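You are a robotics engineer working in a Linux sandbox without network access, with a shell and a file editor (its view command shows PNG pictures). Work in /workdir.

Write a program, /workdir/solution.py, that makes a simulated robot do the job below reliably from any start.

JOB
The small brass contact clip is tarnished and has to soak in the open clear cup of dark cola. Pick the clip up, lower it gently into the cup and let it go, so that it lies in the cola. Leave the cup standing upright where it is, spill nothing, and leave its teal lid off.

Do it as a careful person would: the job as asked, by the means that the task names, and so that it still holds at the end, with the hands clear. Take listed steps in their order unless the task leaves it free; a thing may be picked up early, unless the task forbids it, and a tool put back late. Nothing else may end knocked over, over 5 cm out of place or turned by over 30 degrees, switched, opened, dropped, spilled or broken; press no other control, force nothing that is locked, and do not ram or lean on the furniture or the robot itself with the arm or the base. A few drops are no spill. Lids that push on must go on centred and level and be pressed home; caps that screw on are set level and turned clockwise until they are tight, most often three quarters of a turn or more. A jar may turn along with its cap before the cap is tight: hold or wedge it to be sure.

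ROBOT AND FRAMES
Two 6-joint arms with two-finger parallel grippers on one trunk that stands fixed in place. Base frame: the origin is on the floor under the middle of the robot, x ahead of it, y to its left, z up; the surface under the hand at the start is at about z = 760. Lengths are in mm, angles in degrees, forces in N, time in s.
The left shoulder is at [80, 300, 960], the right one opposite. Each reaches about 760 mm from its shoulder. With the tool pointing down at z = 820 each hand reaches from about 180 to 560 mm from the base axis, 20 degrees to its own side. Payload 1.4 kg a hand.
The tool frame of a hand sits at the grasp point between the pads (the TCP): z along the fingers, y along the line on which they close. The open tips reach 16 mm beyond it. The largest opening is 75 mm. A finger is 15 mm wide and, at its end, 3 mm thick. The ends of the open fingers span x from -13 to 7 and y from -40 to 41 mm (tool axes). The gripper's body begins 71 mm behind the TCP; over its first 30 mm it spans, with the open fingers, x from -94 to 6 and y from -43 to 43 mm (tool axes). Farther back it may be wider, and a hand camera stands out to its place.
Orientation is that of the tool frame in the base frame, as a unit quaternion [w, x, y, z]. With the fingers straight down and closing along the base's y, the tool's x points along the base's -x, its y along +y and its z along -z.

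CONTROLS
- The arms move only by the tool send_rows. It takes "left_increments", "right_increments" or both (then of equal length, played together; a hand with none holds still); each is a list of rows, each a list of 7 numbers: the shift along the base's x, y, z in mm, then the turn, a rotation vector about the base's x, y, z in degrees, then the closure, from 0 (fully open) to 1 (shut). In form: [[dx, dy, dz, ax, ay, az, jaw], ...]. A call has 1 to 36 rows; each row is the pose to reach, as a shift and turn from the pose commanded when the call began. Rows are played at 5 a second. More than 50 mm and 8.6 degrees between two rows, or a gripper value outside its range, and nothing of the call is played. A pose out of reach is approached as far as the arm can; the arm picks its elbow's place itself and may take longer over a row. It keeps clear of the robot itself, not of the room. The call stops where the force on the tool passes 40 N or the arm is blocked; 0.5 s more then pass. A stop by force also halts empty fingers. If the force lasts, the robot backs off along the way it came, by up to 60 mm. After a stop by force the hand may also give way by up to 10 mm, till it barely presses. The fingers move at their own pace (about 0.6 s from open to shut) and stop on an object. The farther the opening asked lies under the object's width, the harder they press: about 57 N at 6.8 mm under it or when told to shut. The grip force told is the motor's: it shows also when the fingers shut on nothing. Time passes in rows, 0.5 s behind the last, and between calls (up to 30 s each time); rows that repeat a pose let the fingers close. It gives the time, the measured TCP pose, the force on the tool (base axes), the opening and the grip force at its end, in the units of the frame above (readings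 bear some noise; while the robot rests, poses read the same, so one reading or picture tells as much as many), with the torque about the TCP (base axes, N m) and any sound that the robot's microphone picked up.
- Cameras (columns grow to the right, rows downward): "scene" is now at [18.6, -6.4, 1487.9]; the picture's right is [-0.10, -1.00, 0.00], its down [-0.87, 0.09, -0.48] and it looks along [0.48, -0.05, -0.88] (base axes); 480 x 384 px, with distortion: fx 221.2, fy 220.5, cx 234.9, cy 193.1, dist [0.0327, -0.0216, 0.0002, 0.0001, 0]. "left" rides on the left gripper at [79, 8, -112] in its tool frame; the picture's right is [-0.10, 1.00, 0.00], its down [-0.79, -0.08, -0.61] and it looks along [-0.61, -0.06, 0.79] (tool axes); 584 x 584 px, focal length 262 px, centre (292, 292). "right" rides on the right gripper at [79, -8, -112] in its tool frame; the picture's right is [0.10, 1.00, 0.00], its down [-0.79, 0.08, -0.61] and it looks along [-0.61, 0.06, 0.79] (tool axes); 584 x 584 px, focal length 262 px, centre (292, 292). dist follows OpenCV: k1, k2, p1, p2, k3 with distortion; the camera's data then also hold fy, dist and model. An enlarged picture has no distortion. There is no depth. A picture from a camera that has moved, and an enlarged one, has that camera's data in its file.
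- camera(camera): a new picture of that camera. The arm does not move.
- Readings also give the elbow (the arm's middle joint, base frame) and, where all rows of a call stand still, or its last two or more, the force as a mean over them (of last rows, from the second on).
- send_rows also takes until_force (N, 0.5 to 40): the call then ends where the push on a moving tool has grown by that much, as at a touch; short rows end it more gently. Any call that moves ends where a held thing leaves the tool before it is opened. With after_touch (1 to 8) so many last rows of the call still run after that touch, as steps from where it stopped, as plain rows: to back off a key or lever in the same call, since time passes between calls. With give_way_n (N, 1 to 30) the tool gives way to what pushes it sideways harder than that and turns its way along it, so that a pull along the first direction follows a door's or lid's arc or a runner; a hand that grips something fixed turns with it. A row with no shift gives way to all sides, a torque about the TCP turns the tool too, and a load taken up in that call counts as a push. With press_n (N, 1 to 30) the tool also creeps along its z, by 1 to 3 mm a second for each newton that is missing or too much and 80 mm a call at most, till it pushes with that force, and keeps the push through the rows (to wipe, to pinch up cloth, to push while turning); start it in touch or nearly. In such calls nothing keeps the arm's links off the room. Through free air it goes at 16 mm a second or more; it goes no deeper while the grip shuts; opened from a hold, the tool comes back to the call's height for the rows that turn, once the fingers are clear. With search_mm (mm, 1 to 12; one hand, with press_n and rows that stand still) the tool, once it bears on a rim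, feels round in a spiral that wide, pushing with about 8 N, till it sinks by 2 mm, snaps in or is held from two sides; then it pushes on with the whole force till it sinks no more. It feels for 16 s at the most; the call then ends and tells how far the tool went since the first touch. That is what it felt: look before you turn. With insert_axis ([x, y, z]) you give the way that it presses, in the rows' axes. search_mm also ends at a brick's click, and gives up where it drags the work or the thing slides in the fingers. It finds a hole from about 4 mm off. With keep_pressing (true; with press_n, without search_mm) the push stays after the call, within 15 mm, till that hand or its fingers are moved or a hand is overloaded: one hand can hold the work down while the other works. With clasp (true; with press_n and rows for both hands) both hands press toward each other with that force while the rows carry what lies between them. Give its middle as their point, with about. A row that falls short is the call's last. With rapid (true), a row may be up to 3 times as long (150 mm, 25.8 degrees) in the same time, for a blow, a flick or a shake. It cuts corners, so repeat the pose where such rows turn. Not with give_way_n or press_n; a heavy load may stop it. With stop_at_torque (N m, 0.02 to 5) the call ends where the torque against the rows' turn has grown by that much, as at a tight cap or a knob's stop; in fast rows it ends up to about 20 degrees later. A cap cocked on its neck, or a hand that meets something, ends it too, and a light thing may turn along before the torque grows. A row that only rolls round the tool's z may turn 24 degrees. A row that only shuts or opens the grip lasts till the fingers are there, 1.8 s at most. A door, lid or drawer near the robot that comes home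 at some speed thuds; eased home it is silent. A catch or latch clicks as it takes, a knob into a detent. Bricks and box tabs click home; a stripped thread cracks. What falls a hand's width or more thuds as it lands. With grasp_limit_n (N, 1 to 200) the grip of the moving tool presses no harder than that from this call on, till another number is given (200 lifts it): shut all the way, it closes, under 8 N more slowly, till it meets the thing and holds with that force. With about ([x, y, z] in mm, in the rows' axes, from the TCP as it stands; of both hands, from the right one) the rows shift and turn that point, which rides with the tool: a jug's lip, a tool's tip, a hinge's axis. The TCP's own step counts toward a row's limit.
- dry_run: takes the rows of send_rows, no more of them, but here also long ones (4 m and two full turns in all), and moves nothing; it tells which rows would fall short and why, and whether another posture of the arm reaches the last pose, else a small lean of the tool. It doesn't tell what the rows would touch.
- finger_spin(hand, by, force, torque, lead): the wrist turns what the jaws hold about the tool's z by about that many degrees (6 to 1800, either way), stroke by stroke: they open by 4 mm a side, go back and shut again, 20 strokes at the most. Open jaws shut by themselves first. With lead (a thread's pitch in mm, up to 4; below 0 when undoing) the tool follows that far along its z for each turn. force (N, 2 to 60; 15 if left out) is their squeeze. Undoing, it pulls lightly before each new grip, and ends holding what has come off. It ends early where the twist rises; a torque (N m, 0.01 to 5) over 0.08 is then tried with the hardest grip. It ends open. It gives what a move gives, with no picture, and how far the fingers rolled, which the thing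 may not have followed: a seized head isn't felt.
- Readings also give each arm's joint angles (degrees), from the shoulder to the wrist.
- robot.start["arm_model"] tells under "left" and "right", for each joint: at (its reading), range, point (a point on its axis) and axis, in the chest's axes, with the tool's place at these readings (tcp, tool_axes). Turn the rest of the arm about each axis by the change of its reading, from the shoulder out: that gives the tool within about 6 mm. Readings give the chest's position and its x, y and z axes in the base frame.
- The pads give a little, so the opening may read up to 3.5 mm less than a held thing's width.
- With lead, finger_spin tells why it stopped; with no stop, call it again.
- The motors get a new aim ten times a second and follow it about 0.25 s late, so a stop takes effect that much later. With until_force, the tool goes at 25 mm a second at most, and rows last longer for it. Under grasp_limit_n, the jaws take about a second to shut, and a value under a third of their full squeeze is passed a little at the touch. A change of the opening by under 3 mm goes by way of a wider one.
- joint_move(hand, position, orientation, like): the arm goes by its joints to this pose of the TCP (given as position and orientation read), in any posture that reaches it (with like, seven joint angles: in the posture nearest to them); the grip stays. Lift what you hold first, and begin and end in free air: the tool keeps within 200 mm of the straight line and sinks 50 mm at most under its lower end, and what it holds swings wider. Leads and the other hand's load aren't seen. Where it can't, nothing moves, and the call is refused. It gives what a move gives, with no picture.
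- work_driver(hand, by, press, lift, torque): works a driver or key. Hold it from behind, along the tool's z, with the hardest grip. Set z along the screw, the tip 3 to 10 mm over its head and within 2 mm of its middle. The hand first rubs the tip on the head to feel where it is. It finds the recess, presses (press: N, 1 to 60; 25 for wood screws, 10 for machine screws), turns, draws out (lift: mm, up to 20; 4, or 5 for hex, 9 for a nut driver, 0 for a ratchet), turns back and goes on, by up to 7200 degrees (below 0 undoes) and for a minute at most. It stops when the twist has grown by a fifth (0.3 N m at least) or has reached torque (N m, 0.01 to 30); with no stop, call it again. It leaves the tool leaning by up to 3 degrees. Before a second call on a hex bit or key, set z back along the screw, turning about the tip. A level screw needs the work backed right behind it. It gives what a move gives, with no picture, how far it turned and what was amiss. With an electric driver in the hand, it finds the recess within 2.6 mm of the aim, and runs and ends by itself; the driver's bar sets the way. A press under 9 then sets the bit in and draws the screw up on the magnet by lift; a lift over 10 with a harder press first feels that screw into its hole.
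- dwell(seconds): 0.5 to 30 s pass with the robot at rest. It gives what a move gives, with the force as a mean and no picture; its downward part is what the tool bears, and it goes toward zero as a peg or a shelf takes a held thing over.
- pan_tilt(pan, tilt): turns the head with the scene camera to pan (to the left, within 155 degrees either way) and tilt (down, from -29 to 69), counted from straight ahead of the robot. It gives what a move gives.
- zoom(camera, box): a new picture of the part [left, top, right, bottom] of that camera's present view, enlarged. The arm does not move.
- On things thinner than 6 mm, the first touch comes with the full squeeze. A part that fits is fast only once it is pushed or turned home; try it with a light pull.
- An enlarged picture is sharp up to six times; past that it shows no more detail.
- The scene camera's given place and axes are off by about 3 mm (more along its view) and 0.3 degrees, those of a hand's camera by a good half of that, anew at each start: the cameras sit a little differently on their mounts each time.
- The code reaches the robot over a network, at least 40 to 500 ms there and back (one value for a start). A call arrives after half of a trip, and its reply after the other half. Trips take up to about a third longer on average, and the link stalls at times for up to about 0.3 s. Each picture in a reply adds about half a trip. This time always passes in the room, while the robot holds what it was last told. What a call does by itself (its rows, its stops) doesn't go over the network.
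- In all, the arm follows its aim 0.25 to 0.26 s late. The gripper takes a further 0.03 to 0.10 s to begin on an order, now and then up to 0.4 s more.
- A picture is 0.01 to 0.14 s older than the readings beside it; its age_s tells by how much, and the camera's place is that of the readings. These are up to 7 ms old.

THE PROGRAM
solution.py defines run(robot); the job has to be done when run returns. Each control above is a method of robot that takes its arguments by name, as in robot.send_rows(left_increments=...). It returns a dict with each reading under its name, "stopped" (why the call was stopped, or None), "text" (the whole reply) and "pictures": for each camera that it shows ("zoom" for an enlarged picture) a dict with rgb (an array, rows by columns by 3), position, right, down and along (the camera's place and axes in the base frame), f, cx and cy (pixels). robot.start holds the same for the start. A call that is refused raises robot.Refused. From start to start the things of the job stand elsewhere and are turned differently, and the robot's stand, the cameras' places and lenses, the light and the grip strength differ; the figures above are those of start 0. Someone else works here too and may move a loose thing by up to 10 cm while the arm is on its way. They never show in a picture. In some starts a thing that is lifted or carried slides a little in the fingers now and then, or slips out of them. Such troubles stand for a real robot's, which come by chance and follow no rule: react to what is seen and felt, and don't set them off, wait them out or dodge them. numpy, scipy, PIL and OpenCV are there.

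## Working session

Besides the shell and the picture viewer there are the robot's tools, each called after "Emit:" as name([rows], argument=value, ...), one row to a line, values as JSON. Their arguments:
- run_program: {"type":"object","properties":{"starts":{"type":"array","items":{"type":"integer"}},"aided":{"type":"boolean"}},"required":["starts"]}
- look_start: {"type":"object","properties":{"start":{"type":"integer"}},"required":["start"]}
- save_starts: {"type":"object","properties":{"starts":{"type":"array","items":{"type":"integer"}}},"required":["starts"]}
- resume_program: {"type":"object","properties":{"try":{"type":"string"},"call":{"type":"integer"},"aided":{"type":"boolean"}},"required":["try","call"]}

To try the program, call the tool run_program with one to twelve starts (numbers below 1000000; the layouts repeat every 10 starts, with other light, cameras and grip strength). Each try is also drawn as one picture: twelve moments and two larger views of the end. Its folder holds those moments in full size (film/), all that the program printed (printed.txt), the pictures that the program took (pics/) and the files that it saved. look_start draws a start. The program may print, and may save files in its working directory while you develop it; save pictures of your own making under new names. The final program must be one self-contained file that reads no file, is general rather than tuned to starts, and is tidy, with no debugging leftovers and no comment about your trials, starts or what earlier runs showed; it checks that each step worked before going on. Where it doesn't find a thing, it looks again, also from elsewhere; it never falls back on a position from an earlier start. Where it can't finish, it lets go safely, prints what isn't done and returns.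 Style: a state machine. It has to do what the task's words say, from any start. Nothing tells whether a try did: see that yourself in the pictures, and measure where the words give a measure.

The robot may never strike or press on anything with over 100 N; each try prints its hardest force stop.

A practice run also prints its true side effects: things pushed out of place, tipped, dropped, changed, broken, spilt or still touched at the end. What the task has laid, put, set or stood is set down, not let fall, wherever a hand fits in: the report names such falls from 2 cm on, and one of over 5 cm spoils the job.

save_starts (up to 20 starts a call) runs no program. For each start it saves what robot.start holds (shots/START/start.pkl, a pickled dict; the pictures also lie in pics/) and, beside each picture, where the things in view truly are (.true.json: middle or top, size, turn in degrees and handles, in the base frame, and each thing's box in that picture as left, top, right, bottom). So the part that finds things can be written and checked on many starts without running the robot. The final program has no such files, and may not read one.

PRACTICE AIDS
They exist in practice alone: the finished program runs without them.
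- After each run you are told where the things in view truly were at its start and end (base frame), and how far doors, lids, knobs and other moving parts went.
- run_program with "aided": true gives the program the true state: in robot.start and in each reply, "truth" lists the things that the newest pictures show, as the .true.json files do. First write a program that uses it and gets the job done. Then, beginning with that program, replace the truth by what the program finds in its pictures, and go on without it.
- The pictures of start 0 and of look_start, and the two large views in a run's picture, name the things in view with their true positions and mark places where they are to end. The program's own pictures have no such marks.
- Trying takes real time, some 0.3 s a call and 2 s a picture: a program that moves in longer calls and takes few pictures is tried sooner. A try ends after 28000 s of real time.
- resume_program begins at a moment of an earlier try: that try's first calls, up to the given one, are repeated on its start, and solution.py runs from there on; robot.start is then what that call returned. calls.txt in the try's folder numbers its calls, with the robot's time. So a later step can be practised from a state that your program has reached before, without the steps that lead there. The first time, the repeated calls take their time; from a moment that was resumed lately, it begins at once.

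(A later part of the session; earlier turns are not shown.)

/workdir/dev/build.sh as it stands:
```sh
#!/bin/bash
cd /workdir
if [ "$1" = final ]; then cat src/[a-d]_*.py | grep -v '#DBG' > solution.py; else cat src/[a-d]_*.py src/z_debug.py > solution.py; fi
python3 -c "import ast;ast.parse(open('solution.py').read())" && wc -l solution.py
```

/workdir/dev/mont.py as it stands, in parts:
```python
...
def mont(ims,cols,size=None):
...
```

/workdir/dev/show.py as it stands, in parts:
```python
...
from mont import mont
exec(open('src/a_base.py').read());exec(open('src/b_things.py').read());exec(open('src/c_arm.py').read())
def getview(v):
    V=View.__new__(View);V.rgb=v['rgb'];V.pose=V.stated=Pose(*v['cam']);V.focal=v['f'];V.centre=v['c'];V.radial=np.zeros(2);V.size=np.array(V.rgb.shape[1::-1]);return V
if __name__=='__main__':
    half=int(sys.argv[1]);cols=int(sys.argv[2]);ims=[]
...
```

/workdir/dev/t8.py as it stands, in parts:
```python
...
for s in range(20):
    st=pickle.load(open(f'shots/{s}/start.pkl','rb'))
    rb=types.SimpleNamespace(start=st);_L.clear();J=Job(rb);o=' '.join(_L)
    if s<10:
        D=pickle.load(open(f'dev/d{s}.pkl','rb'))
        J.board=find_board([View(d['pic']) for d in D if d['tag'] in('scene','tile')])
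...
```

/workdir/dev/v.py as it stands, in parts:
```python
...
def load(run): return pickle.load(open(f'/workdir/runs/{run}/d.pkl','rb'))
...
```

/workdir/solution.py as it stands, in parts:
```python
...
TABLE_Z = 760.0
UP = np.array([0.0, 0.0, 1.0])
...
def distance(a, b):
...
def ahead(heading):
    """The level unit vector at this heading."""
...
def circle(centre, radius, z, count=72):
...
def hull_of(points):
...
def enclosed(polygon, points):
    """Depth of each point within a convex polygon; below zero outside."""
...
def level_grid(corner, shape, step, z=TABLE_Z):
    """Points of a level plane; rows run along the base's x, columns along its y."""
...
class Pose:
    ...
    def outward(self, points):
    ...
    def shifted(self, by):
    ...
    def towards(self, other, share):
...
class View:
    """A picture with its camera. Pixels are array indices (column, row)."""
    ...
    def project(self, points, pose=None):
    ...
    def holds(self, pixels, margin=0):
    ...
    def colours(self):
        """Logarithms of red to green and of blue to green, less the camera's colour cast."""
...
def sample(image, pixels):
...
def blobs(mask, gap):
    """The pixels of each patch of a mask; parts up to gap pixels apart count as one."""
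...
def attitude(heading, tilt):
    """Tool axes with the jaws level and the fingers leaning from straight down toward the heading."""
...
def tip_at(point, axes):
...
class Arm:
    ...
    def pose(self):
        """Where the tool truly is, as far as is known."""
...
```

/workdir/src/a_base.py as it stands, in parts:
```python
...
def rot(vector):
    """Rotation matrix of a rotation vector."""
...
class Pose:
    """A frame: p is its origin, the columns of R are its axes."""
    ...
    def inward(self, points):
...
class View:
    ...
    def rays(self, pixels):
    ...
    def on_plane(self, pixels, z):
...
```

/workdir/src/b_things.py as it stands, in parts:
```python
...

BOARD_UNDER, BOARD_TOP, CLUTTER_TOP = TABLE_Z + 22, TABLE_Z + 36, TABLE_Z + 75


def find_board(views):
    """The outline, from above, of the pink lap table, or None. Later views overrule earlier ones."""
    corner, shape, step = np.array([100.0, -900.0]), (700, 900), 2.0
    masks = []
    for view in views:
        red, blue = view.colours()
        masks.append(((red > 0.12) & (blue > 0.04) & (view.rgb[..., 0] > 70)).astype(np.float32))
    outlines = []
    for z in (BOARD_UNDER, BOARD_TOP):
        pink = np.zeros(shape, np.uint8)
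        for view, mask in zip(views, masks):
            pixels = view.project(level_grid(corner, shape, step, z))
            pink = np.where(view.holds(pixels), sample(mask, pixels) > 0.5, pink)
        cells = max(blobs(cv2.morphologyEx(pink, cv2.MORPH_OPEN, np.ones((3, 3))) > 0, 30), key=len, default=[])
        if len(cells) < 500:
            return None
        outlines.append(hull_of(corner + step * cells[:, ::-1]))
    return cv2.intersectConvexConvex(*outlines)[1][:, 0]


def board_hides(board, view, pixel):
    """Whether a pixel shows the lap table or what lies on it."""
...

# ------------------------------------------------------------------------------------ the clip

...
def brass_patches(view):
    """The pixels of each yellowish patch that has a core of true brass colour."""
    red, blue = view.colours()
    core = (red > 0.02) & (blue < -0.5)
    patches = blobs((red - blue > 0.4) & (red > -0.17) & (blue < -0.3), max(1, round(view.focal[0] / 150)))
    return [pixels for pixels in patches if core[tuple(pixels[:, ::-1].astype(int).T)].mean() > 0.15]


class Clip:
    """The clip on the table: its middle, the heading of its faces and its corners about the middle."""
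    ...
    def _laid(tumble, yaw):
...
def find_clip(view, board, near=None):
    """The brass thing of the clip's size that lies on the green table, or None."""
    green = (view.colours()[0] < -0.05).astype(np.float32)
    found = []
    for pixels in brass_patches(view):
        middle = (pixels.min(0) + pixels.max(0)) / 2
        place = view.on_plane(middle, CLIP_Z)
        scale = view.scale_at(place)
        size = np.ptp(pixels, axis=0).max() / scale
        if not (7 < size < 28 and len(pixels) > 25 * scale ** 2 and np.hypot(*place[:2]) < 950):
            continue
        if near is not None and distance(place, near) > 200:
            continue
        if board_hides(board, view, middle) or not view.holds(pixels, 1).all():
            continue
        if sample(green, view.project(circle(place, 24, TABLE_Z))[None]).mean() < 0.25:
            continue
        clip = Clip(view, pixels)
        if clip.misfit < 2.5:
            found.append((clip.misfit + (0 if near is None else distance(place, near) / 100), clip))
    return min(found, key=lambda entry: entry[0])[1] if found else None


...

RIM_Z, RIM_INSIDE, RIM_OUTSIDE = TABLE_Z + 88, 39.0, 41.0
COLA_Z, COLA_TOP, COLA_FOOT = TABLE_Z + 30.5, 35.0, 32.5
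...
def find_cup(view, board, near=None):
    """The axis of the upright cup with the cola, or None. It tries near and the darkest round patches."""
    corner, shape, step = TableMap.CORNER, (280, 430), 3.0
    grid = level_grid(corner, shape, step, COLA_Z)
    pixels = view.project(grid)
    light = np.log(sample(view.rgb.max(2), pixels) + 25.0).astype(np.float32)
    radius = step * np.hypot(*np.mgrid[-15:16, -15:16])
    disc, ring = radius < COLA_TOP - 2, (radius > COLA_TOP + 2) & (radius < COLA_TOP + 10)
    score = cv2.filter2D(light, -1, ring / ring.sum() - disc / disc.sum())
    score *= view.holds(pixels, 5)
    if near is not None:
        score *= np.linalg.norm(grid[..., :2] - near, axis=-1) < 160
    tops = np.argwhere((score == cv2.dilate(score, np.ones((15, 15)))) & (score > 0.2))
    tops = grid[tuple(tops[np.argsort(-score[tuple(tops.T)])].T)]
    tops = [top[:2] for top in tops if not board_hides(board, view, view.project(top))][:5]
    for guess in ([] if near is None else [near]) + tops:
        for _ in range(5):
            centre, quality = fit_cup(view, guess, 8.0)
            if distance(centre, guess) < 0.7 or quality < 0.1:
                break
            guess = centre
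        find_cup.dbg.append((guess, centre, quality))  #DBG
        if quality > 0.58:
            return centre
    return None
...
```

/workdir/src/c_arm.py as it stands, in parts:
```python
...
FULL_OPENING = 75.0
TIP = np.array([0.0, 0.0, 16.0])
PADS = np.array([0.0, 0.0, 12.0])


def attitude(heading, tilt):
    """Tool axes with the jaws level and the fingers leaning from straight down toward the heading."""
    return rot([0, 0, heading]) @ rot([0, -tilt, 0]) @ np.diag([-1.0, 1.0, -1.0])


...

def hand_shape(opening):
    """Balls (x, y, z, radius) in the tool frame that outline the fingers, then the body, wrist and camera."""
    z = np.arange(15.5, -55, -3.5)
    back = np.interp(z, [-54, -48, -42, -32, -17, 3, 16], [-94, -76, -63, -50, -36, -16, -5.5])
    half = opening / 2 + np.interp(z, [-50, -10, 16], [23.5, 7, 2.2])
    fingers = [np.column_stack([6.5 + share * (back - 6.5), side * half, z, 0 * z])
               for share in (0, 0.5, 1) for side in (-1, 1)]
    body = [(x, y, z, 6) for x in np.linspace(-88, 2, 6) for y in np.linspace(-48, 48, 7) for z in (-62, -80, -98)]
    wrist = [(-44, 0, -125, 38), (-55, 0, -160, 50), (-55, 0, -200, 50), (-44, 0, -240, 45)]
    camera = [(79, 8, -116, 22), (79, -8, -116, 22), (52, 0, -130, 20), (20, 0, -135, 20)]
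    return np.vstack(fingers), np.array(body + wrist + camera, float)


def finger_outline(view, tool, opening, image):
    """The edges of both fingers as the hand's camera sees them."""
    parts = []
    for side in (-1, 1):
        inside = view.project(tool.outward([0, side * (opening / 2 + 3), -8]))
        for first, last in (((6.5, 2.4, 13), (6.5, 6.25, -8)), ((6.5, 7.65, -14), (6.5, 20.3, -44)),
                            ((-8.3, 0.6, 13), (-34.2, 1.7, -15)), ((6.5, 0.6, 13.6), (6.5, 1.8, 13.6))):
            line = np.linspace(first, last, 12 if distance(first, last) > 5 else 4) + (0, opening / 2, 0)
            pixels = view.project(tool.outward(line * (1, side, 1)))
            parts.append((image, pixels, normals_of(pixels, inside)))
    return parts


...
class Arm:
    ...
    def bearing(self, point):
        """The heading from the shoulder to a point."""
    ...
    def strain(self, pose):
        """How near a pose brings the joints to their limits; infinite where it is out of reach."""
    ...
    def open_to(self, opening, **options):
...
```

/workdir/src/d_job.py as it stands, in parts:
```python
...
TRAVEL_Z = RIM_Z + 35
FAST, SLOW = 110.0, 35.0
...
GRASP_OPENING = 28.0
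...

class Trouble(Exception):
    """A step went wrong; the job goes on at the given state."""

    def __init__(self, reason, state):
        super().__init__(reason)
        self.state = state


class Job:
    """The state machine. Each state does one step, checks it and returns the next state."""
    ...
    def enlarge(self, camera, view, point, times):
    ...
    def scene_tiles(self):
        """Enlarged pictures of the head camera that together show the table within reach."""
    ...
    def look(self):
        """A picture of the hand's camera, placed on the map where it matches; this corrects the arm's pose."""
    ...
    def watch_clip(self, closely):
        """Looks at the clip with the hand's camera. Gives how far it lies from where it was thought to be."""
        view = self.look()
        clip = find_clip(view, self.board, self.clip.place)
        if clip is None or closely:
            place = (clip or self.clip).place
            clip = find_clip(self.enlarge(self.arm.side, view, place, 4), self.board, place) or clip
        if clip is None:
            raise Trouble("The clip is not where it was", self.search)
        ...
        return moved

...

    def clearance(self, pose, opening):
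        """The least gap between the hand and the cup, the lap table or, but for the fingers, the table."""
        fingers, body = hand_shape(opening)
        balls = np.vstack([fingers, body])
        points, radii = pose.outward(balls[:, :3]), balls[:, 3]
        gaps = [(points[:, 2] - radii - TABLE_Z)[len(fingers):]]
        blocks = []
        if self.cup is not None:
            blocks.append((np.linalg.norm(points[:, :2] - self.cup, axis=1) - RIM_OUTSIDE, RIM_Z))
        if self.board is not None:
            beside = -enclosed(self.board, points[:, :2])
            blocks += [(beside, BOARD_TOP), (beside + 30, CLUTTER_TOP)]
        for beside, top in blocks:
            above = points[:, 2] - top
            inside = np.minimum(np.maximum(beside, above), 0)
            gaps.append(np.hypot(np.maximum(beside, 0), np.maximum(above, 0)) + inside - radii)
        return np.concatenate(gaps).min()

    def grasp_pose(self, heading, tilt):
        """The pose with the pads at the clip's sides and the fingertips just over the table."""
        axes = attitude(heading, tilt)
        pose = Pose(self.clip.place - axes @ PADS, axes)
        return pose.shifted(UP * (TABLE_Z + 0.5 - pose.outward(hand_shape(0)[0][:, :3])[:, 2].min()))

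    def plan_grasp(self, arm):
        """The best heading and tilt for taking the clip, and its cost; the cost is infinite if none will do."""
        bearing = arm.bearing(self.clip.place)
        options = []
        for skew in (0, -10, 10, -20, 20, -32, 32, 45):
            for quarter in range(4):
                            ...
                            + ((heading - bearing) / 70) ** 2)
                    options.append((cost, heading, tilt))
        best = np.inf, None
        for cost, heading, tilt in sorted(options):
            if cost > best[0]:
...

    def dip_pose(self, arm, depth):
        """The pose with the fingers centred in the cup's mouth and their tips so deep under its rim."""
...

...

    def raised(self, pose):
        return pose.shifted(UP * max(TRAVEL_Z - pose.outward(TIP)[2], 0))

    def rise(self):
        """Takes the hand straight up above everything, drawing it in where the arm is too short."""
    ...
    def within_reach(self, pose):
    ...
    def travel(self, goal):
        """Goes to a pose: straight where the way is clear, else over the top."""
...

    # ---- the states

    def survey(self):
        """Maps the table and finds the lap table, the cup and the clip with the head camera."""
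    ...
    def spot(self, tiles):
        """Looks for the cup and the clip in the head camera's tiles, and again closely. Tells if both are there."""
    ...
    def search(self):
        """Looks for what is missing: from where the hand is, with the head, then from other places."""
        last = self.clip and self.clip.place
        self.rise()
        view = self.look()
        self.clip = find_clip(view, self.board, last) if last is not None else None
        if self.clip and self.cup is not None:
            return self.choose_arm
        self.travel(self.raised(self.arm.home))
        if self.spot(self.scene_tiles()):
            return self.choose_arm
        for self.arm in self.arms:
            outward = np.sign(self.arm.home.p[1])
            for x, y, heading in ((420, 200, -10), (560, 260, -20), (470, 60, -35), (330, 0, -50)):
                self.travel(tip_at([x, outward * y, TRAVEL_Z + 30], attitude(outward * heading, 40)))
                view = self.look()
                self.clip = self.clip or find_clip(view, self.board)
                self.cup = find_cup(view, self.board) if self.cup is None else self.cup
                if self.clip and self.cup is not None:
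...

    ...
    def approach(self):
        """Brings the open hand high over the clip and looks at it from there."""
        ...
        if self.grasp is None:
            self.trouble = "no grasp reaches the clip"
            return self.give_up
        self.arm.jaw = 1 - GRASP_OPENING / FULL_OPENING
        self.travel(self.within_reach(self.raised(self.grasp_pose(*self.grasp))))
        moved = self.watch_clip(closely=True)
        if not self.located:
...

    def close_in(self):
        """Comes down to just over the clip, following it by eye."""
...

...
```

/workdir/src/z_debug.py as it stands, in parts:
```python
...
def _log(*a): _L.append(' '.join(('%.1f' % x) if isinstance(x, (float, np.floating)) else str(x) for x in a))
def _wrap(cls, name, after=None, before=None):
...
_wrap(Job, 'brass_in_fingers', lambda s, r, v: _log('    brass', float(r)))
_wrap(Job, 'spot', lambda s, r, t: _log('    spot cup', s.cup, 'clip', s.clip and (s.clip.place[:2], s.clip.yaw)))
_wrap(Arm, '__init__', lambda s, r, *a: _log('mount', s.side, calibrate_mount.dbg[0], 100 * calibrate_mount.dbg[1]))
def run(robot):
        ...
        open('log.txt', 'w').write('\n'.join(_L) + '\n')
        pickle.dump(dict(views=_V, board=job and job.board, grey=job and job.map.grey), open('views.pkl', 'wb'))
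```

View /workdir/dev/m1.png

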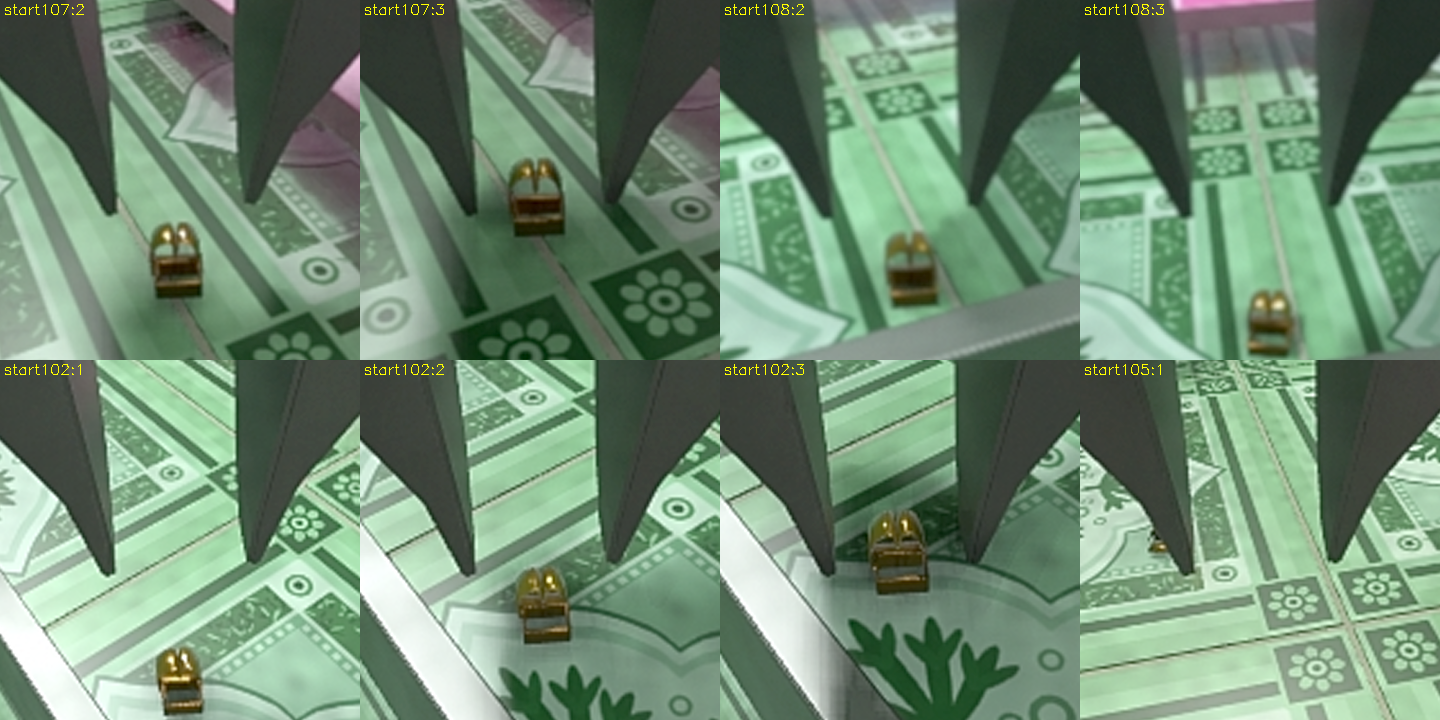

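```bash
cd /workdir; python3 - <<'E'
s=open('src/b_things.py').read()
s=s.replace("""    patches = blobs((red - blue > 0.4) & (red > -0.17) & (blue < -0.3), max(1, round(view.focal[0] / 150)))
""","""    gap = round(4.5 * view.focal[0] / max(view.pose.p[2] - TABLE_Z, 110))
    patches = blobs((red - blue > 0.4) & (red > -0.17) & (blue < -0.3), gap)
""")
open('src/b_things.py','w').write(s)
s=open('src/d_job.py').read()
s=s.replace("        if clip is None or closely:\n","        if closely or clip is None or distance(clip.place, self.clip.place) > 5:\n")
open('src/d_job.py','w').write(s)
E
dev/build.sh; cat >> solution.py <<'E'
def run(robot):
    J=Job(robot);J.survey();J.approach();a=J.arm
    J.travel(J.grasp_pose(*J.grasp).shifted(55*UP));J.watch_clip(True)
    J.rise();a.jaw=0
    for x,y,h,z in ((520,150,-45,790),(590,215,-45,790),(630,260,-35,790)):
        J.travel(tip_at([x,y,z],attitude(h,52)));v=J.look();print(J.located,v.pose.p)
        J.enlarge('left',v,np.array([x+45,y-45,770]),2)
    J.rise()
    open('log.txt', 'w').write('\n'.join(_L) + '\n')
    pickle.dump(dict(views=_V, board=J.board, grey=J.map.grey), open('views.pkl', 'wb'))
E
```

```text
1047 solution.py
```

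Emit:
run_program(starts=[100])

```text
start 100: the program crashed; ended at 16 s after 14 calls; force stops 0; side effects: none; picture: runs/011_start100/film.png
truly, at the start (base frame, mm): brass contact clip middle [599.0, 216.0, 765.0], turned 88.0 degrees; drinking cup middle [398.0, 121.0, 804.0], turned -64.0 degrees; triple socket middle [595.0, -177.0, 808.0], turned -17.0 degrees; socket lead middle [672.0, -286.0, 811.0]; cup lid middle [262.0, -78.0, 767.0], turned -45.0 degrees; socket lead middle [689.0, -255.0, 814.0]; switch module middle [705.0, -336.0, 811.0], turned -14.0 degrees; long screw middle [712.0, -221.0, 798.0], turned -51.0 degrees; switch plate middle [730.0, -343.0, 803.0], turned -14.0 degrees; socket module middle [728.0, -198.0, 805.0], turned -40.0 degrees; twin socket module middle [743.0, -346.0, 812.0], turned -14.0 degrees; insulating tape roll middle [722.0, 77.0, 821.0], turned -5.0 degrees; wire offcut middle [782.0, -250.0, 798.0]; insulating tape roll middle [722.0, 77.0, 804.0], turned -45.0 degrees; lap table middle [778.0, -141.0, 778.0], turned -45.0 degrees; nipper pliers middle [828.0, -249.0, 809.0], turned -33.0 degrees
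truly, at the end (base frame, mm): brass contact clip middle [533.0, 219.0, 765.0], turned -31.0 degrees; drinking cup middle [398.0, 121.0, 804.0], turned -64.0 degrees; insulating tape roll middle [722.0, 77.0, 821.0], turned -5.0 degrees; insulating tape roll middle [722.0, 77.0, 804.0], turned -45.0 degrees; triple socket middle [595.0, -177.0, 808.0], turned -17.0 degrees; socket lead middle [672.0, -286.0, 811.0]; cup lid middle [262.0, -78.0, 767.0], turned -45.0 degrees; socket lead middle [689.0, -255.0, 814.0]; switch module middle [705.0, -336.0, 811.0], turned -14.0 degrees; link wire middle [787.0, -52.0, 820.0]; silver-side wire tail middle [769.0, -70.0, 823.0]; wired module middle [805.0, -50.0, 808.0], turned -12.0 degrees; switch plate middle [730.0, -343.0, 803.0], turned -14.0 degrees; link wire middle [820.0, -59.0, 821.0]; wired module middle [800.0, -74.0, 808.0], turned -12.0 degrees; socket plate middle [800.0, -74.0, 801.0], turned -12.0 degrees
Traceback (most recent call last):
  File "solution.py", line 1050, in run
    J.travel(J.grasp_pose(*J.grasp).shifted(55*UP));J.watch_clip(True)
                                                    ~~~~~~~~~~~~^^^^^^
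  File "solution.py", line 1020, in g
    if after: after(self, r, *a, **k)
              ~~~~~^^^^^^^^^^^^^^^^^^
TypeError: <lambda>() takes 2 positional arguments but 3 were given
```

```bash
cd /workdir; sed -i 's/J.watch_clip(True)/J.watch_clip(closely=True)/' solution.py
```

```text
(no output)
```

Emit:
run_program(starts=[100])

```text
start 100: the program ran to its end; ended at 43 s after 37 calls; force stops 0; side effects: none; picture: runs/012_start100/film.png
truly, at the start (base frame, mm): brass contact clip middle [599.0, 216.0, 765.0], turned 88.0 degrees; drinking cup middle [398.0, 121.0, 804.0], turned -64.0 degrees; triple socket middle [595.0, -177.0, 808.0], turned -17.0 degrees; socket lead middle [672.0, -286.0, 811.0]; cup lid middle [262.0, -78.0, 767.0], turned -45.0 degrees; socket lead middle [689.0, -255.0, 814.0]; switch module middle [705.0, -336.0, 811.0], turned -14.0 degrees; long screw middle [712.0, -221.0, 798.0], turned -51.0 degrees; switch plate middle [730.0, -343.0, 803.0], turned -14.0 degrees; socket module middle [728.0, -198.0, 805.0], turned -40.0 degrees; twin socket module middle [743.0, -346.0, 812.0], turned -14.0 degrees; insulating tape roll middle [722.0, 77.0, 821.0], turned -5.0 degrees; wire offcut middle [782.0, -250.0, 798.0]; insulating tape roll middle [722.0, 77.0, 804.0], turned -45.0 degrees; lap table middle [778.0, -141.0, 778.0], turned -45.0 degrees; nipper pliers middle [828.0, -249.0, 809.0], turned -33.0 degrees
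truly, at the end (base frame, mm): brass contact clip middle [653.0, 253.0, 765.0], turned 90.0 degrees; drinking cup middle [398.0, 121.0, 804.0], turned -64.0 degrees; insulating tape roll middle [722.0, 77.0, 821.0], turned -5.0 degrees; insulating tape roll middle [722.0, 77.0, 804.0], turned -45.0 degrees; triple socket middle [595.0, -177.0, 808.0], turned -17.0 degrees; socket lead middle [672.0, -286.0, 811.0]; cup lid middle [262.0, -78.0, 767.0], turned -45.0 degrees; socket lead middle [689.0, -255.0, 814.0]; water bottle middle [831.0, 491.0, 866.0], turned -45.0 degrees; switch module middle [705.0, -336.0, 811.0], turned -14.0 degrees; lid middle [831.0, 491.0, 970.0], turned -45.0 degrees; jumper wire middle [729.0, -350.0, 825.0]; switch plate middle [730.0, -343.0, 803.0], turned -14.0 degrees; socket module middle [728.0, -198.0, 805.0], turned -40.0 degrees; twin socket module middle [743.0, -346.0, 812.0], turned -14.0 degrees; folding leg middle [702.0, -65.0, 773.0], turned to 0.0 degrees (shut 0.0, open 100.0)
truly, parts that move: folding leg turns from 0 (shut) to 100 (open) degrees: 0 at the start, 0 to 0 on the way, 0 at the end
True [414.3 260.8 806.8]
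True [485.5 327.  807.7]
True [510.5 352.2 807.8]
```

```bash
cd /workdir; python3 - <<'E'
import cv2,glob,sys,numpy as np
sys.path.insert(0,'dev')
from mont import mont
fs=sorted(glob.glob('runs/012_start100/pics/*zoom.png'))[-3:]
ims=[(255*(cv2.imread(f)[::-1,::-1]/255.)**.6).astype(np.uint8)[60:460] for f in fs]
cv2.imwrite('dev/m1.png',mont(ims,3))
E
```

```text
(no output)
```

View /workdir/dev/m1.png

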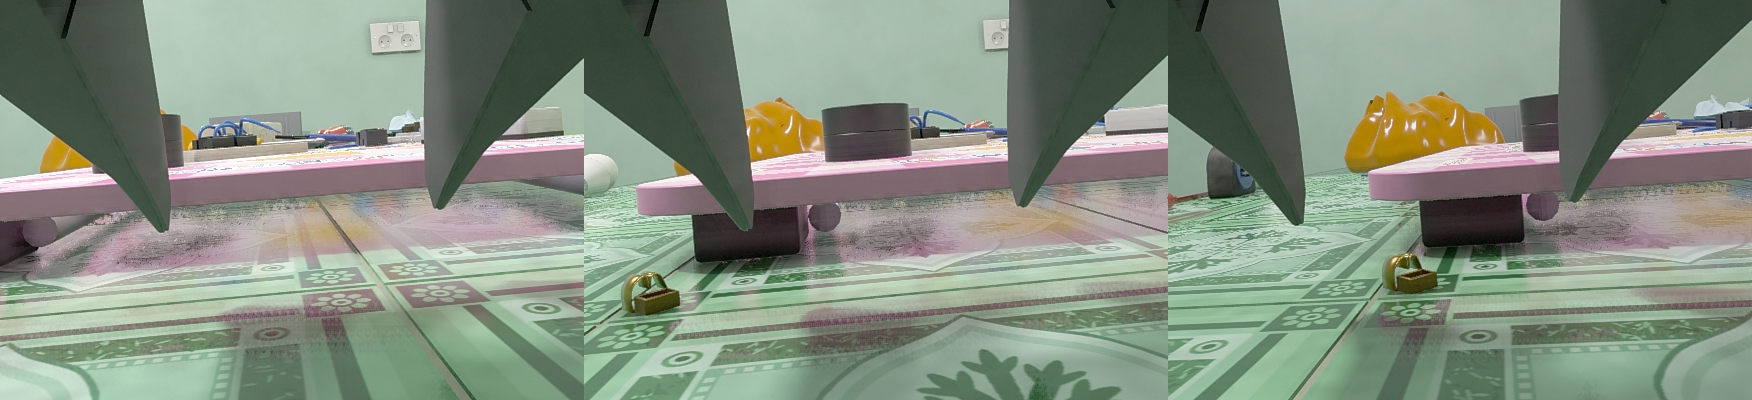

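```bash
cd /workdir; cat > dev/t10.py <<'E'
import sys,glob,json;sys.path.insert(0,'dev')
from show import *
np.set_printoptions(precision=1,suppress=True,linewidth=170)
D=pickle.load(open('runs/012_start100/views.pkl','rb'));B=D['board']
r=cv2.minAreaRect(B.astype(np.float32));print(r,cv2.boxPoints(r))
print(B[(B[:,1]-B[:,0])>-500])
fs=sorted(glob.glob('runs/012_start100/pics/*zoom.json'))[-3:]
Vs=[]
for f,v in zip(fs,D['views'][-3:]):
    j=json.load(open(f));V=getview(v);V.focal=np.array([j['f']]*2);V.centre=np.array([j['cx'],j['cy']])-.5;Vs.append(V)
def px(i,x,y): return np.array([583-(x-584*i),583-(y+60)],float)
F=Pose([778,-141,0],rot([0,0,-45]))
for i,x,y in((1,695,260),(1,800,256),(2,1422,246),(2,1523,243)): print('block',F.inward(Vs[i].on_plane(px(i,x,y),760)))
# slab edges on the vertical plane of the near edge
for i,x,y in((0,300,174),(0,300,198),(1,900,163),(1,900,187),(2,1680,152),(2,1680,174)):
    d=Vs[i].rays(px(i,x,y))@F.R;o=F.inward(Vs[i].pose.p);print('slab',o+d*(-332-o[0])/d[0])
E
python3 dev/t10.py; head -5 runs/012_start100/log.txt | tail -2
```

```text
((797.65478515625, -152.17337036132812), (445.5947570800781, 711.2579956054688), 46.587135314941406) [[ 386.2  -69.6]
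 [ 902.9 -558.4]
 [1209.1 -234.7]
 [ 692.4  254.1]]
[[692. 232.]
 [686. 228.]
 [604. 148.]
 [418. -36.]
 [408. -48.]
 [408. -52.]
 [410. -78.]
 [414. -84.]
 [720. 228.]
 [716. 230.]
 [710. 232.]]
block [-298.8  199.4  760. ]
block [-310.5  151.5  760. ]
block [-302.   198.2  760. ]
block [-308.7  152.7  760. ]
slab [-332.    17.9  793.5]
slab [-332.    18.6  783.9]
slab [-332.   107.   797.6]
slab [-332.   107.7  788.2]
slab [-332.    92.2  795.6]
slab [-332.    92.8  787.3]
    spot cup [398.  122.8] clip (array([601.6, 218.5]), 276)
== approach None
```

```bash
cd /workdir; python3 - <<'E'
s=open('src/b_things.py').read()
s=s.replace("TABLE_Z + 22, TABLE_Z + 36","TABLE_Z + 25, TABLE_Z + 36")
a=s.index('def find_board');b=s.index('# ------------------------------------------------------------------------------------ the clip')
s=s[:a]+'''class Board:
    """The pink lap table, whose top overhangs the table: its outline and the hinges under its corners."""

    def __init__(self, outline):
        self.outline = outline
        corners = cv2.boxPoints(cv2.minAreaRect(outline))
        sides = [np.roll(corners, way, axis=0) - corners for way in (-1, 1)]
        self.hinges = corners + sum(48 * side / np.linalg.norm(side, axis=1, keepdims=True) for side in sides)

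    def depth(self, points):
        """How far points lie in from its edge; below zero outside."""
        return enclosed(self.outline, np.asarray(points)[..., :2])

    def inward(self, point):
        """The heading that leads in from the edge nearest to a point."""
        ring = circle((0, 0), 25, 0)
        return np.degrees(np.arctan2(*(self.depth(point + ring) @ ring)[1::-1]))

    def hides(self, view, pixel):
        """Whether a pixel shows the lap table or what lies on it."""
        return any(view.pose.p[2] > z and self.depth(view.on_plane(pixel, z)) > -2 for z in (BOARD_TOP, CLUTTER_TOP))


def find_board(views):
    """The lap table, or None. Later views overrule earlier ones."""
    corner, shape, step = np.array([100.0, -900.0]), (700, 900), 2.0
    masks = []
    for view in views:
        red, blue = view.colours()
        masks.append(((red > 0.12) & (blue > 0.04) & (view.rgb[..., 0] > 70)).astype(np.float32))
    outlines = []
    for z in (BOARD_UNDER, BOARD_TOP):
        pink = np.zeros(shape, np.uint8)
        for view, mask in zip(views, masks):
            pixels = view.project(level_grid(corner, shape, step, z))
            pink = np.where(view.holds(pixels), sample(mask, pixels) > 0.5, pink)
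        cells = max(blobs(cv2.morphologyEx(pink, cv2.MORPH_OPEN, np.ones((3, 3))) > 0, 30), key=len, default=[])
        if len(cells) < 500:
            return None
        outlines.append(hull_of(corner + step * cells[:, ::-1]))
    return Board(cv2.intersectConvexConvex(*outlines)[1][:, 0])


'''+s[b:]
s=s.replace("if board_hides(board, view, middle) or not","if (board and board.hides(view, middle)) or not")
s=s.replace("if not board_hides(board, view, view.project(top))]","if not (board and board.hides(view, view.project(top)))]")
s=s.replace("        if sample(green, view.project(circle(place, 24, TABLE_Z))[None]).mean() < 0.25:","        in_shade = board and board.depth(place) > -15\n        if not in_shade and sample(green, view.project(circle(place, 24, TABLE_Z))[None]).mean() < 0.25:")
open('src/b_things.py','w').write(s)

s=open('src/c_arm.py').read()
a=s.index('def hand_shape');b=s.index('def finger_outline')
s=s[:a]+'''def finger_points(opening):
    """Points on both fingers, in the tool frame."""
    z = np.arange(15.5, -55, -2.5)
    back = np.interp(z, [-54, -48, -42, -32, -17, 3, 16], [-94, -76, -63, -50, -36, -16, -5.5])
    thick = np.interp(z, [-50, -10, 16], [23.5, 7, 2.2])
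    return np.vstack([np.column_stack([FRONT + share * (back - FRONT), side * (opening / 2 + out * thick), z])
                      for share, out in ((0, 0), (0, 1), (0.5, 0), (0.5, 1), (1, 0), (1, 0.7)) for side in (-1, 1)])


def hand_balls(pose, opening):
    """Middles and radii of balls that outline the whole hand at a pose; those of the fingers have no radius."""
    balls = np.vstack([np.pad(finger_points(opening), ((0, 0), (0, 1))), BODY_BALLS])
    return pose.outward(balls[:, :3]), balls[:, 3]


def at_height(pose, opening, z):
    """The pose shifted up or down till the lowest part of the hand is at this height."""
    points, radii = hand_balls(pose, opening)
    return pose.shifted(UP * (z - (points[:, 2] - radii).min()))


'''+s[b:]
s=s.replace('''PADS = np.array([0.0, 0.0, 12.0])
''','''PADS = np.array([0.0, 0.0, 12.0])
FRONT = 6.5
BODY_BALLS = np.array(
    [(x, y, z, 6) for x in np.linspace(-88, 2, 6) for y in np.linspace(-48, 48, 7) for z in (-62, -80, -98)]
    + [(-44, 0, -125, 38), (-55, 0, -160, 50), (-55, 0, -200, 50), (-44, 0, -240, 45)]
    + [(79, 8, -116, 22), (79, -8, -116, 22), (52, 0, -130, 20), (20, 0, -135, 20)], float)
''')
open('src/c_arm.py','w').write(s)

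s=open('src/d_job.py').read()
a=s.index('    def clearance');b=s.index('    def plan_grasp')
s=s[:a]+'''    def clearance(self, pose, opening):
        """The least gap between the hand and the cup, the lap table or, but for the fingers, the table."""
        points, radii = hand_balls(pose, opening)
        blocks = []
        if self.cup is not None:
            blocks.append((np.linalg.norm(points[:, :2] - self.cup, axis=1) - RIM_OUTSIDE, 0, RIM_Z))
        if self.board:
            beside = -self.board.depth(points)
            from_hinge = np.linalg.norm(points[:, None, :2] - self.board.hinges, axis=-1).min(1) - 40
            blocks += [(beside, BOARD_UNDER, BOARD_TOP), (beside + 40, BOARD_TOP, CLUTTER_TOP),
                       (np.maximum(from_hinge, beside + 15), 0, BOARD_TOP)]
        gap = (points[:, 2] - radii - TABLE_Z)[radii > 0].min()
        for beside, bottom, top in blocks:
            past = np.maximum(points[:, 2] - top, bottom - points[:, 2])
            inside = np.minimum(np.maximum(beside, past), 0)
            gap = min(gap, (np.hypot(np.maximum(beside, 0), np.maximum(past, 0)) + inside - radii).min())
        return gap

    def clearance_along(self, poses, opening):
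        return min(self.clearance(start.towards(end, share), opening)
                   for start, end in zip(poses, poses[1:]) for share in np.linspace(0, 1, 13))

    def grasp_pose(self, heading, tilt):
        """The pose with the pads at the clip's sides and the fingertips just over the table."""
        axes = attitude(heading, tilt)
        pose = Pose(self.clip.place - axes @ PADS, axes)
        return pose.shifted(UP * (TABLE_Z + 0.5 - pose.outward(finger_points(0))[:, 2].min()))

'''+s[b:]
a=s.index('    def dip_pose')
s=s[:a]+'''    def rake_poses(self, side, skew, slope, beyond):
        """A stroke that rakes the clip from under the lap table: before the edge, beside the clip, at the end.

        The open hand lies on its side, so that its lower finger reaches under the edge, skewed from
        the way straight in and so far beyond the clip. That finger's flat front then sweeps outward.
        """
        heading = self.board.inward(self.clip.place) + side * skew
        axes = attitude(heading, 90 - slope) @ rot([0, 0, 90 * side])
        corner = self.clip.place - 15 * axes[:, 0] + beyond * ahead(heading)
        beside = Pose(corner - axes @ (FRONT, -side * FULL_OPENING / 2, TIP[2]), axes)
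        beside = at_height(beside, FULL_OPENING, TABLE_Z)
        back = max(self.board.depth(corner) + 12, 10) / np.cos(np.radians(skew))
        stroke = min(10 + (self.board.depth(self.clip.place) + 35) / np.sin(np.radians(skew + 20)), 110)
        return beside.shifted(-back * ahead(heading)), beside, beside.shifted(stroke * ahead(heading + 110 * side))

    def plan_rake(self):
        """The best stroke's side, skew, slope and reach beyond the clip, or None."""
        options = [(((skew - 45) / 35) ** 2 + ((slope - 25) / 15) ** 2 + ((11 - beyond) / 4) ** 2,
                    (side, skew, slope, beyond))
                   for side in (-1, 1) for skew in range(0, 61, 15) for slope in (21, 25, 32, 40) for beyond in (11, 7, 3)]

        def hardship(option):
            poses = self.rake_poses(*option)
            gap = self.clearance_along(poses, FULL_OPENING) if self.clearance(poses[1], FULL_OPENING) > 1 else 0
            return (max(6 - gap, 0) / 3) ** 2 + max(map(self.arm.strain, poses)) if gap > 1 else np.inf

        return cheapest(options, hardship)[1]

'''+s[a:]
a=s.index('        best = np.inf, None\n        for cost, heading');b=s.index('    def rake_poses')
s=s[:a]+'''
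        def hardship(option):
            pose = self.grasp_pose(*option)
            gap = self.clearance(pose, GRASP_OPENING)
            if gap < 2.5:
                return np.inf
            return (max(16 - gap, 0) / 6) ** 2 + max(arm.strain(pose), arm.strain(pose.shifted(55 * UP)))

        return cheapest(options, hardship)

'''+s[b:]
s=s.replace("options.append((cost, heading, tilt))","options.append((cost, (heading, tilt)))")
s=s.replace('''class Trouble(''','''def cheapest(options, hardship):
    """The least sum of an option's cost and its hardship, and that option; (inf, None) if none will do."""
    best = np.inf, None
    for cost, option in sorted(options):
        if cost >= best[0]:
            break
        cost += hardship(option)
        if cost < best[0]:
            best = cost, option
    return best


class Trouble(''')
a=s.index('    def raised');b=s.index('    # ---- the states')
s=s[:a]+'''    def raised(self, pose, more=0):
        """The pose lifted above everything, and drawn in where the arm is too short for that."""
        high = at_height(pose, self.arm.width, TRAVEL_Z + more)
        high = high if high.p[2] > pose.p[2] else pose
        inward = -ahead(self.arm.bearing(pose.p))
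        return min((high.shifted(back * inward) for back in (0, 15, 30, 50)),
                   key=lambda near: self.arm.strain(near) + distance(near.p, high.p) / 20)

    def rise(self):
        high = self.raised(self.arm.pose)
        if high.p[2] > self.arm.pose.p[2] + 8:
            self.step(high, FAST)

    def travel(self, goal):
        """Goes to a pose: straight where the way is clear, else over the top."""
        start, opening = self.arm.pose, self.arm.width
        enough = min(18, self.clearance(start, opening) - 1, self.clearance(goal, opening) - 1)
        ways = [[start, goal]] + [[start, self.raised(start, more), self.raised(goal, more), goal] for more in (0, 40)]
        way = next((way for way in ways if self.clearance_along(way, opening) > enough), ways[-1])
        for pose in way[1:]:
            if distance(pose.p, self.arm.pose.p) > 8 or pose is goal:
                self.step(pose, FAST)

'''+s[b:]
s=s.replace('''            self.trouble = "no grasp reaches the clip"
            return self.give_up
        self.arm.jaw = 1 - GRASP_OPENING / FULL_OPENING
        self.travel(self.within_reach(self.raised(self.grasp_pose(*self.grasp))))
''','''            return self.rake
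        self.arm.jaw = 1 - GRASP_OPENING / FULL_OPENING
        self.travel(self.raised(self.grasp_pose(*self.grasp)))
''')
s=s.replace('''    def close_in(self):''','''    def rake(self):
        """Rakes a clip that lies under the lap table's edge out into the open."""
        self.trouble = "the hand cannot reach the clip"
        stroke = self.plan_rake() if self.board and self.board.depth(self.clip.place) > -25 else None
        if stroke is None:
            return self.give_up
        self.rise()
        self.arm.open_to(FULL_OPENING)
        self.travel(self.raised(self.rake_poses(*stroke)[0]))
        self.look()
        for height in (25, 3):
            self.step(self.rake_poses(*stroke)[0].shifted(height * UP), 2 * SLOW)
            if self.watch_clip(closely=False) > 10 or not self.located:
                self.rise()
                return self.approach
        _, beside, end = self.rake_poses(*stroke)
        for _ in range(3):
            self.step(beside, SLOW)
            self.look()
            if distance(self.arm.pose.p, beside.p) < 2.5:
                break
        self.step(end, SLOW)
        self.step(end.shifted(-8 * end.R[:, 0] - 25 * end.R[:, 2]), SLOW)
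        self.clip.place = self.clip.place + end.p - beside.p
        self.watch_clip(closely=True)
        self.rise()
        return self.approach

    def close_in(self):''')
s=s.replace('''        last = self.clip and self.clip.place
        self.rise()
        view = self.look()
        self.clip = find_clip(view, self.board, last) if last is not None else None
        if self.clip and self.cup is not None:
            return self.choose_arm
        self.travel(self.raised(self.arm.home))
        if self.spot(self.scene_tiles()):
            return self.choose_arm
''','''        last = self.clip and self.clip.place
        self.rise()
        self.clip = self.clip and find_clip(self.look(), self.board, last)
        if self.clip and self.cup is not None:
            return self.choose_arm
        self.travel(self.raised(self.arm.home))
        if self.spot(self.scene_tiles()):
            return self.choose_arm
        for pose in self.peek_poses(last) if self.board and last is not None else ():
            self.travel(self.raised(pose))
            self.look()
            self.travel(pose)
            self.clip = find_clip(self.look(), self.board)
            if self.clip:
                return self.choose_arm
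''')
s=s.replace('''    def dip_pose''','''    def peek_poses(self, point):
        """Low poses before the lap table's edge near a point, from which the hand's camera sees under it."""
        heading = self.board.inward(point)
        front = point - (self.board.depth(point) + 40) * ahead(heading) + 45 * UP
        poses = [tip_at(front + aside * ahead(heading + 90), attitude(heading, 45)) for aside in (0, 70, -70)]
        return [pose for pose in poses if self.clearance(pose, self.arm.width) > 12 and self.arm.strain(pose) < 4]

    def dip_pose''')
open('src/d_job.py','w').write(s)
s=open('src/z_debug.py').read()
s=s.replace("board=job and job.board,","board=job and job.board and job.board.outline,")
s=s.replace("_wrap(Job, 'spot'","_wrap(Job, 'plan_rake', lambda s, r: _log('    rakeplan', r, 'depth', float(s.board.depth(s.clip.place))))\n_wrap(Job, 'spot'")
open('src/z_debug.py','w').write(s)
E
dev/build.sh
cat > dev/mc.py <<'E'
import pickle,time,types,sys
from multiprocessing import Pool
exec(open('solution.py').read())
cv2.setNumThreads(1)
def one(s):
    st=pickle.load(open(f'shots/{s}/start.pkl','rb'))
    J=Job(types.SimpleNamespace(start=st))
    D=pickle.load(open(f'dev/d{s}.pkl','rb'))
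    J.board=find_board([View(d['pic']) for d in D if d['tag'] in('scene','tile')])
    J.cup=np.array(D[0]['truth']['drinking cup']['centre'][:2])
    J.clip=find_clip([View(d['pic']) for d in D if d['tag']=='zclip'][0],J.board)
    p0=J.clip.place.copy();rng=np.random.default_rng(s);out=[];n=0;tm=0
    while n<int(sys.argv[1]):
        p=p0+rng.uniform(50,100)*ahead(rng.uniform(0,360));yaw=rng.uniform(0,360)
        if J.board.depth(p)<-165 or distance(p[:2],J.cup)<48: continue
        if (np.linalg.norm(p[:2]-J.board.hinges,axis=1)<42).any() and J.board.depth(p)>10: continue
        n+=1;J.clip.place=p;J.clip.yaw=yaw;J.clip.corners=Clip._laid((0,0,0),yaw)
        t=time.time();c,g=J.plan_grasp(J.arm)
        tag='d%.0f c%.0f'%(J.board.depth(p),distance(p[:2],J.cup))
        if g is None:
            r=J.plan_rake() if J.board.depth(p)>-25 else None
            out.append('%s %s'%(tag,'rake%s'%(str(r).replace(' ','')) if r else 'NONE %s'%p[:2].round()))
        elif c>7: out.append('%s cost%.0f %s'%(tag,c,np.round(g)))
        tm=max(tm,time.time()-t)
    return '%d (%.1fs): '%(s,tm)+'; '.join(out)
if __name__=='__main__':
    for r in Pool(4).map(one,range(10)): print(r)
E
nproc; OMP_NUM_THREADS=1 OPENBLAS_NUM_THREADS=1 python3 dev/mc.py 40
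```

```text
1163 solution.py
2
0 (1.9s): d-3 c227 rake(-1,15,21,7); d-1 c191 rake(-1,15,21,7); d40 c240 NONE [637. 133.]; d-6 c315 rake(1,45,25,7); d8 c245 rake(1,0,21,3); d24 c263 NONE [656. 174.]; d2 c234 rake(1,0,21,7); d12 c251 NONE [643. 178.]; d4 c268 rake(-1,0,21,7); d-5 c196 rake(-1,15,21,7); d-4 c273 rake(-1,0,21,11); d2 c236 rake(1,0,21,7)
1 (0.5s): d-4 c240 rake(-1,0,21,11); d-14 c216 cost10 [-59.  50.]; d-6 c244 rake(-1,0,21,11)
2 (0.2s): d-150 c49 NONE [386. 147.]; d-162 c53 cost9 [-68.  45.]; d-94 c48 NONE [432. 113.]; d-105 c49 NONE [427. 124.]; d-152 c52 cost14 [-102.   45.]
3 (0.1s): 
4 (2.1s): d20 c276 NONE [719. 234.]; d6 c226 NONE [673. 209.]; d0 c288 rake(1,15,21,3); d-6 c263 rake(1,15,21,7); d-1 c288 rake(1,15,21,7); d9 c291 NONE [728. 258.]; d13 c273 NONE [715. 240.]
5 (0.6s): d-1 c213 rake(-1,15,21,7); d-0 c243 rake(-1,15,21,7); d-10 c268 cost10 [-47.  50.]
6 (1.2s): 
7 (0.5s): d34 c252 NONE [608. 101.]; d2 c210 rake(1,0,21,7); d10 c275 NONE [620. 148.]; d15 c277 NONE [624. 145.]; d1 c268 rake(-1,0,21,7); d29 c229 NONE [586.  88.]; d30 c238 NONE [595.  96.]; d9 c264 rake(-1,0,21,3); d37 c276 NONE [630. 119.]; d6 c227 rake(1,0,21,3); d1 c251 rake(-1,0,21,7); d-9 c189 cost10 [-48.  50.]
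8 (1.0s): d-133 c60 cost8 [-102.   45.]; d-103 c61 cost13 [-80.  50.]; d-92 c65 cost9 [-78.  50.]; d-104 c57 cost8 [-94.  45.]; d-66 c87 cost9 [-70.  45.]; d-79 c89 cost9 [-78.  40.]
9 (0.1s): 
```

```bash
cd /workdir; python3 - <<'E'
s=open('src/d_job.py').read()
s=s.replace("(beside + 40, BOARD_TOP, CLUTTER_TOP)","(beside + 85, BOARD_TOP, CLUTTER_TOP)")
s=s.replace("            blocks.append((np.linalg.norm(points[:, :2] - self.cup, axis=1) - RIM_OUTSIDE, 0, RIM_Z))","            wall = np.interp(points[:, 2] + radii, (TABLE_Z, RIM_Z), (COLA_FOOT + 2, RIM_INSIDE + 2))\n            blocks.append((np.linalg.norm(points[:, :2] - self.cup, axis=1) - wall, 0, RIM_Z))")
open('src/d_job.py','w').write(s)
s=open('src/b_things.py').read()
s=s.replace("RIM_Z, RIM_INSIDE, RIM_OUTSIDE = TABLE_Z + 88, 39.0, 41.0","RIM_Z, RIM_INSIDE = TABLE_Z + 88, 39.0").replace("TABLE_Z + 75","TABLE_Z + 70")
open('src/b_things.py','w').write(s)
E
dev/build.sh; sed -i 's/Pool(4)/Pool(2)/' dev/mc.py; OMP_NUM_THREADS=1 OPENBLAS_NUM_THREADS=1 python3 dev/mc.py 40
```

```text
1164 solution.py
0 (1.3s): d-3 c227 rake(-1,15,25,11); d-1 c191 rake(-1,15,21,11); d40 c240 NONE [637. 133.]; d-6 c315 rake(1,45,25,7); d8 c245 rake(1,15,25,11); d24 c263 rake(1,15,21,7); d2 c234 rake(-1,15,25,11); d12 c251 rake(1,15,21,11); d4 c268 rake(1,15,25,11); d-5 c196 rake(-1,15,25,11); d-4 c273 rake(1,15,25,11); d2 c236 rake(-1,15,25,11)
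1 (0.1s): d-4 c240 rake(-1,15,25,11); d-14 c216 cost10 [-59.  50.]; d-6 c244 rake(-1,15,25,11)
2 (0.1s): d-150 c49 cost11 [-70.  50.]; d-162 c53 cost8 [-58.  50.]; d-94 c48 NONE [432. 113.]; d-105 c49 NONE [427. 124.]; d-152 c52 cost10 [-64.  50.]
3 (0.1s): 
4 (1.0s): d20 c276 rake(1,15,21,7); d6 c226 rake(1,15,40,3); d0 c288 rake(1,15,21,11); d-6 c263 rake(1,15,25,11); d-1 c288 rake(1,15,21,11); d9 c291 rake(1,15,21,7); d13 c273 rake(1,15,21,11)
5 (0.5s): d-1 c213 rake(1,15,40,7); d-0 c243 rake(1,15,25,7); d-10 c268 cost10 [-47.  50.]
6 (0.6s): 
7 (0.2s): d34 c252 rake(1,0,21,11); d2 c210 rake(-1,15,25,11); d10 c275 rake(1,15,21,11); d15 c277 rake(1,15,21,11); d1 c268 rake(-1,15,25,11); d29 c229 rake(1,0,21,11); d30 c238 rake(1,0,21,11); d9 c264 rake(-1,15,21,11); d37 c276 rake(-1,0,21,11); d6 c227 rake(-1,15,25,11); d1 c251 rake(-1,15,25,11); d-9 c189 cost10 [-48.  50.]
8 (0.7s): d-133 c60 cost8 [-102.   45.]; d-103 c61 cost12 [-80.  50.]; d-92 c65 cost9 [-78.  50.]; d-104 c57 cost8 [-94.  50.]; d-66 c87 cost9 [-70.  45.]; d-79 c89 cost9 [-78.  40.]
9 (0.1s): 
```

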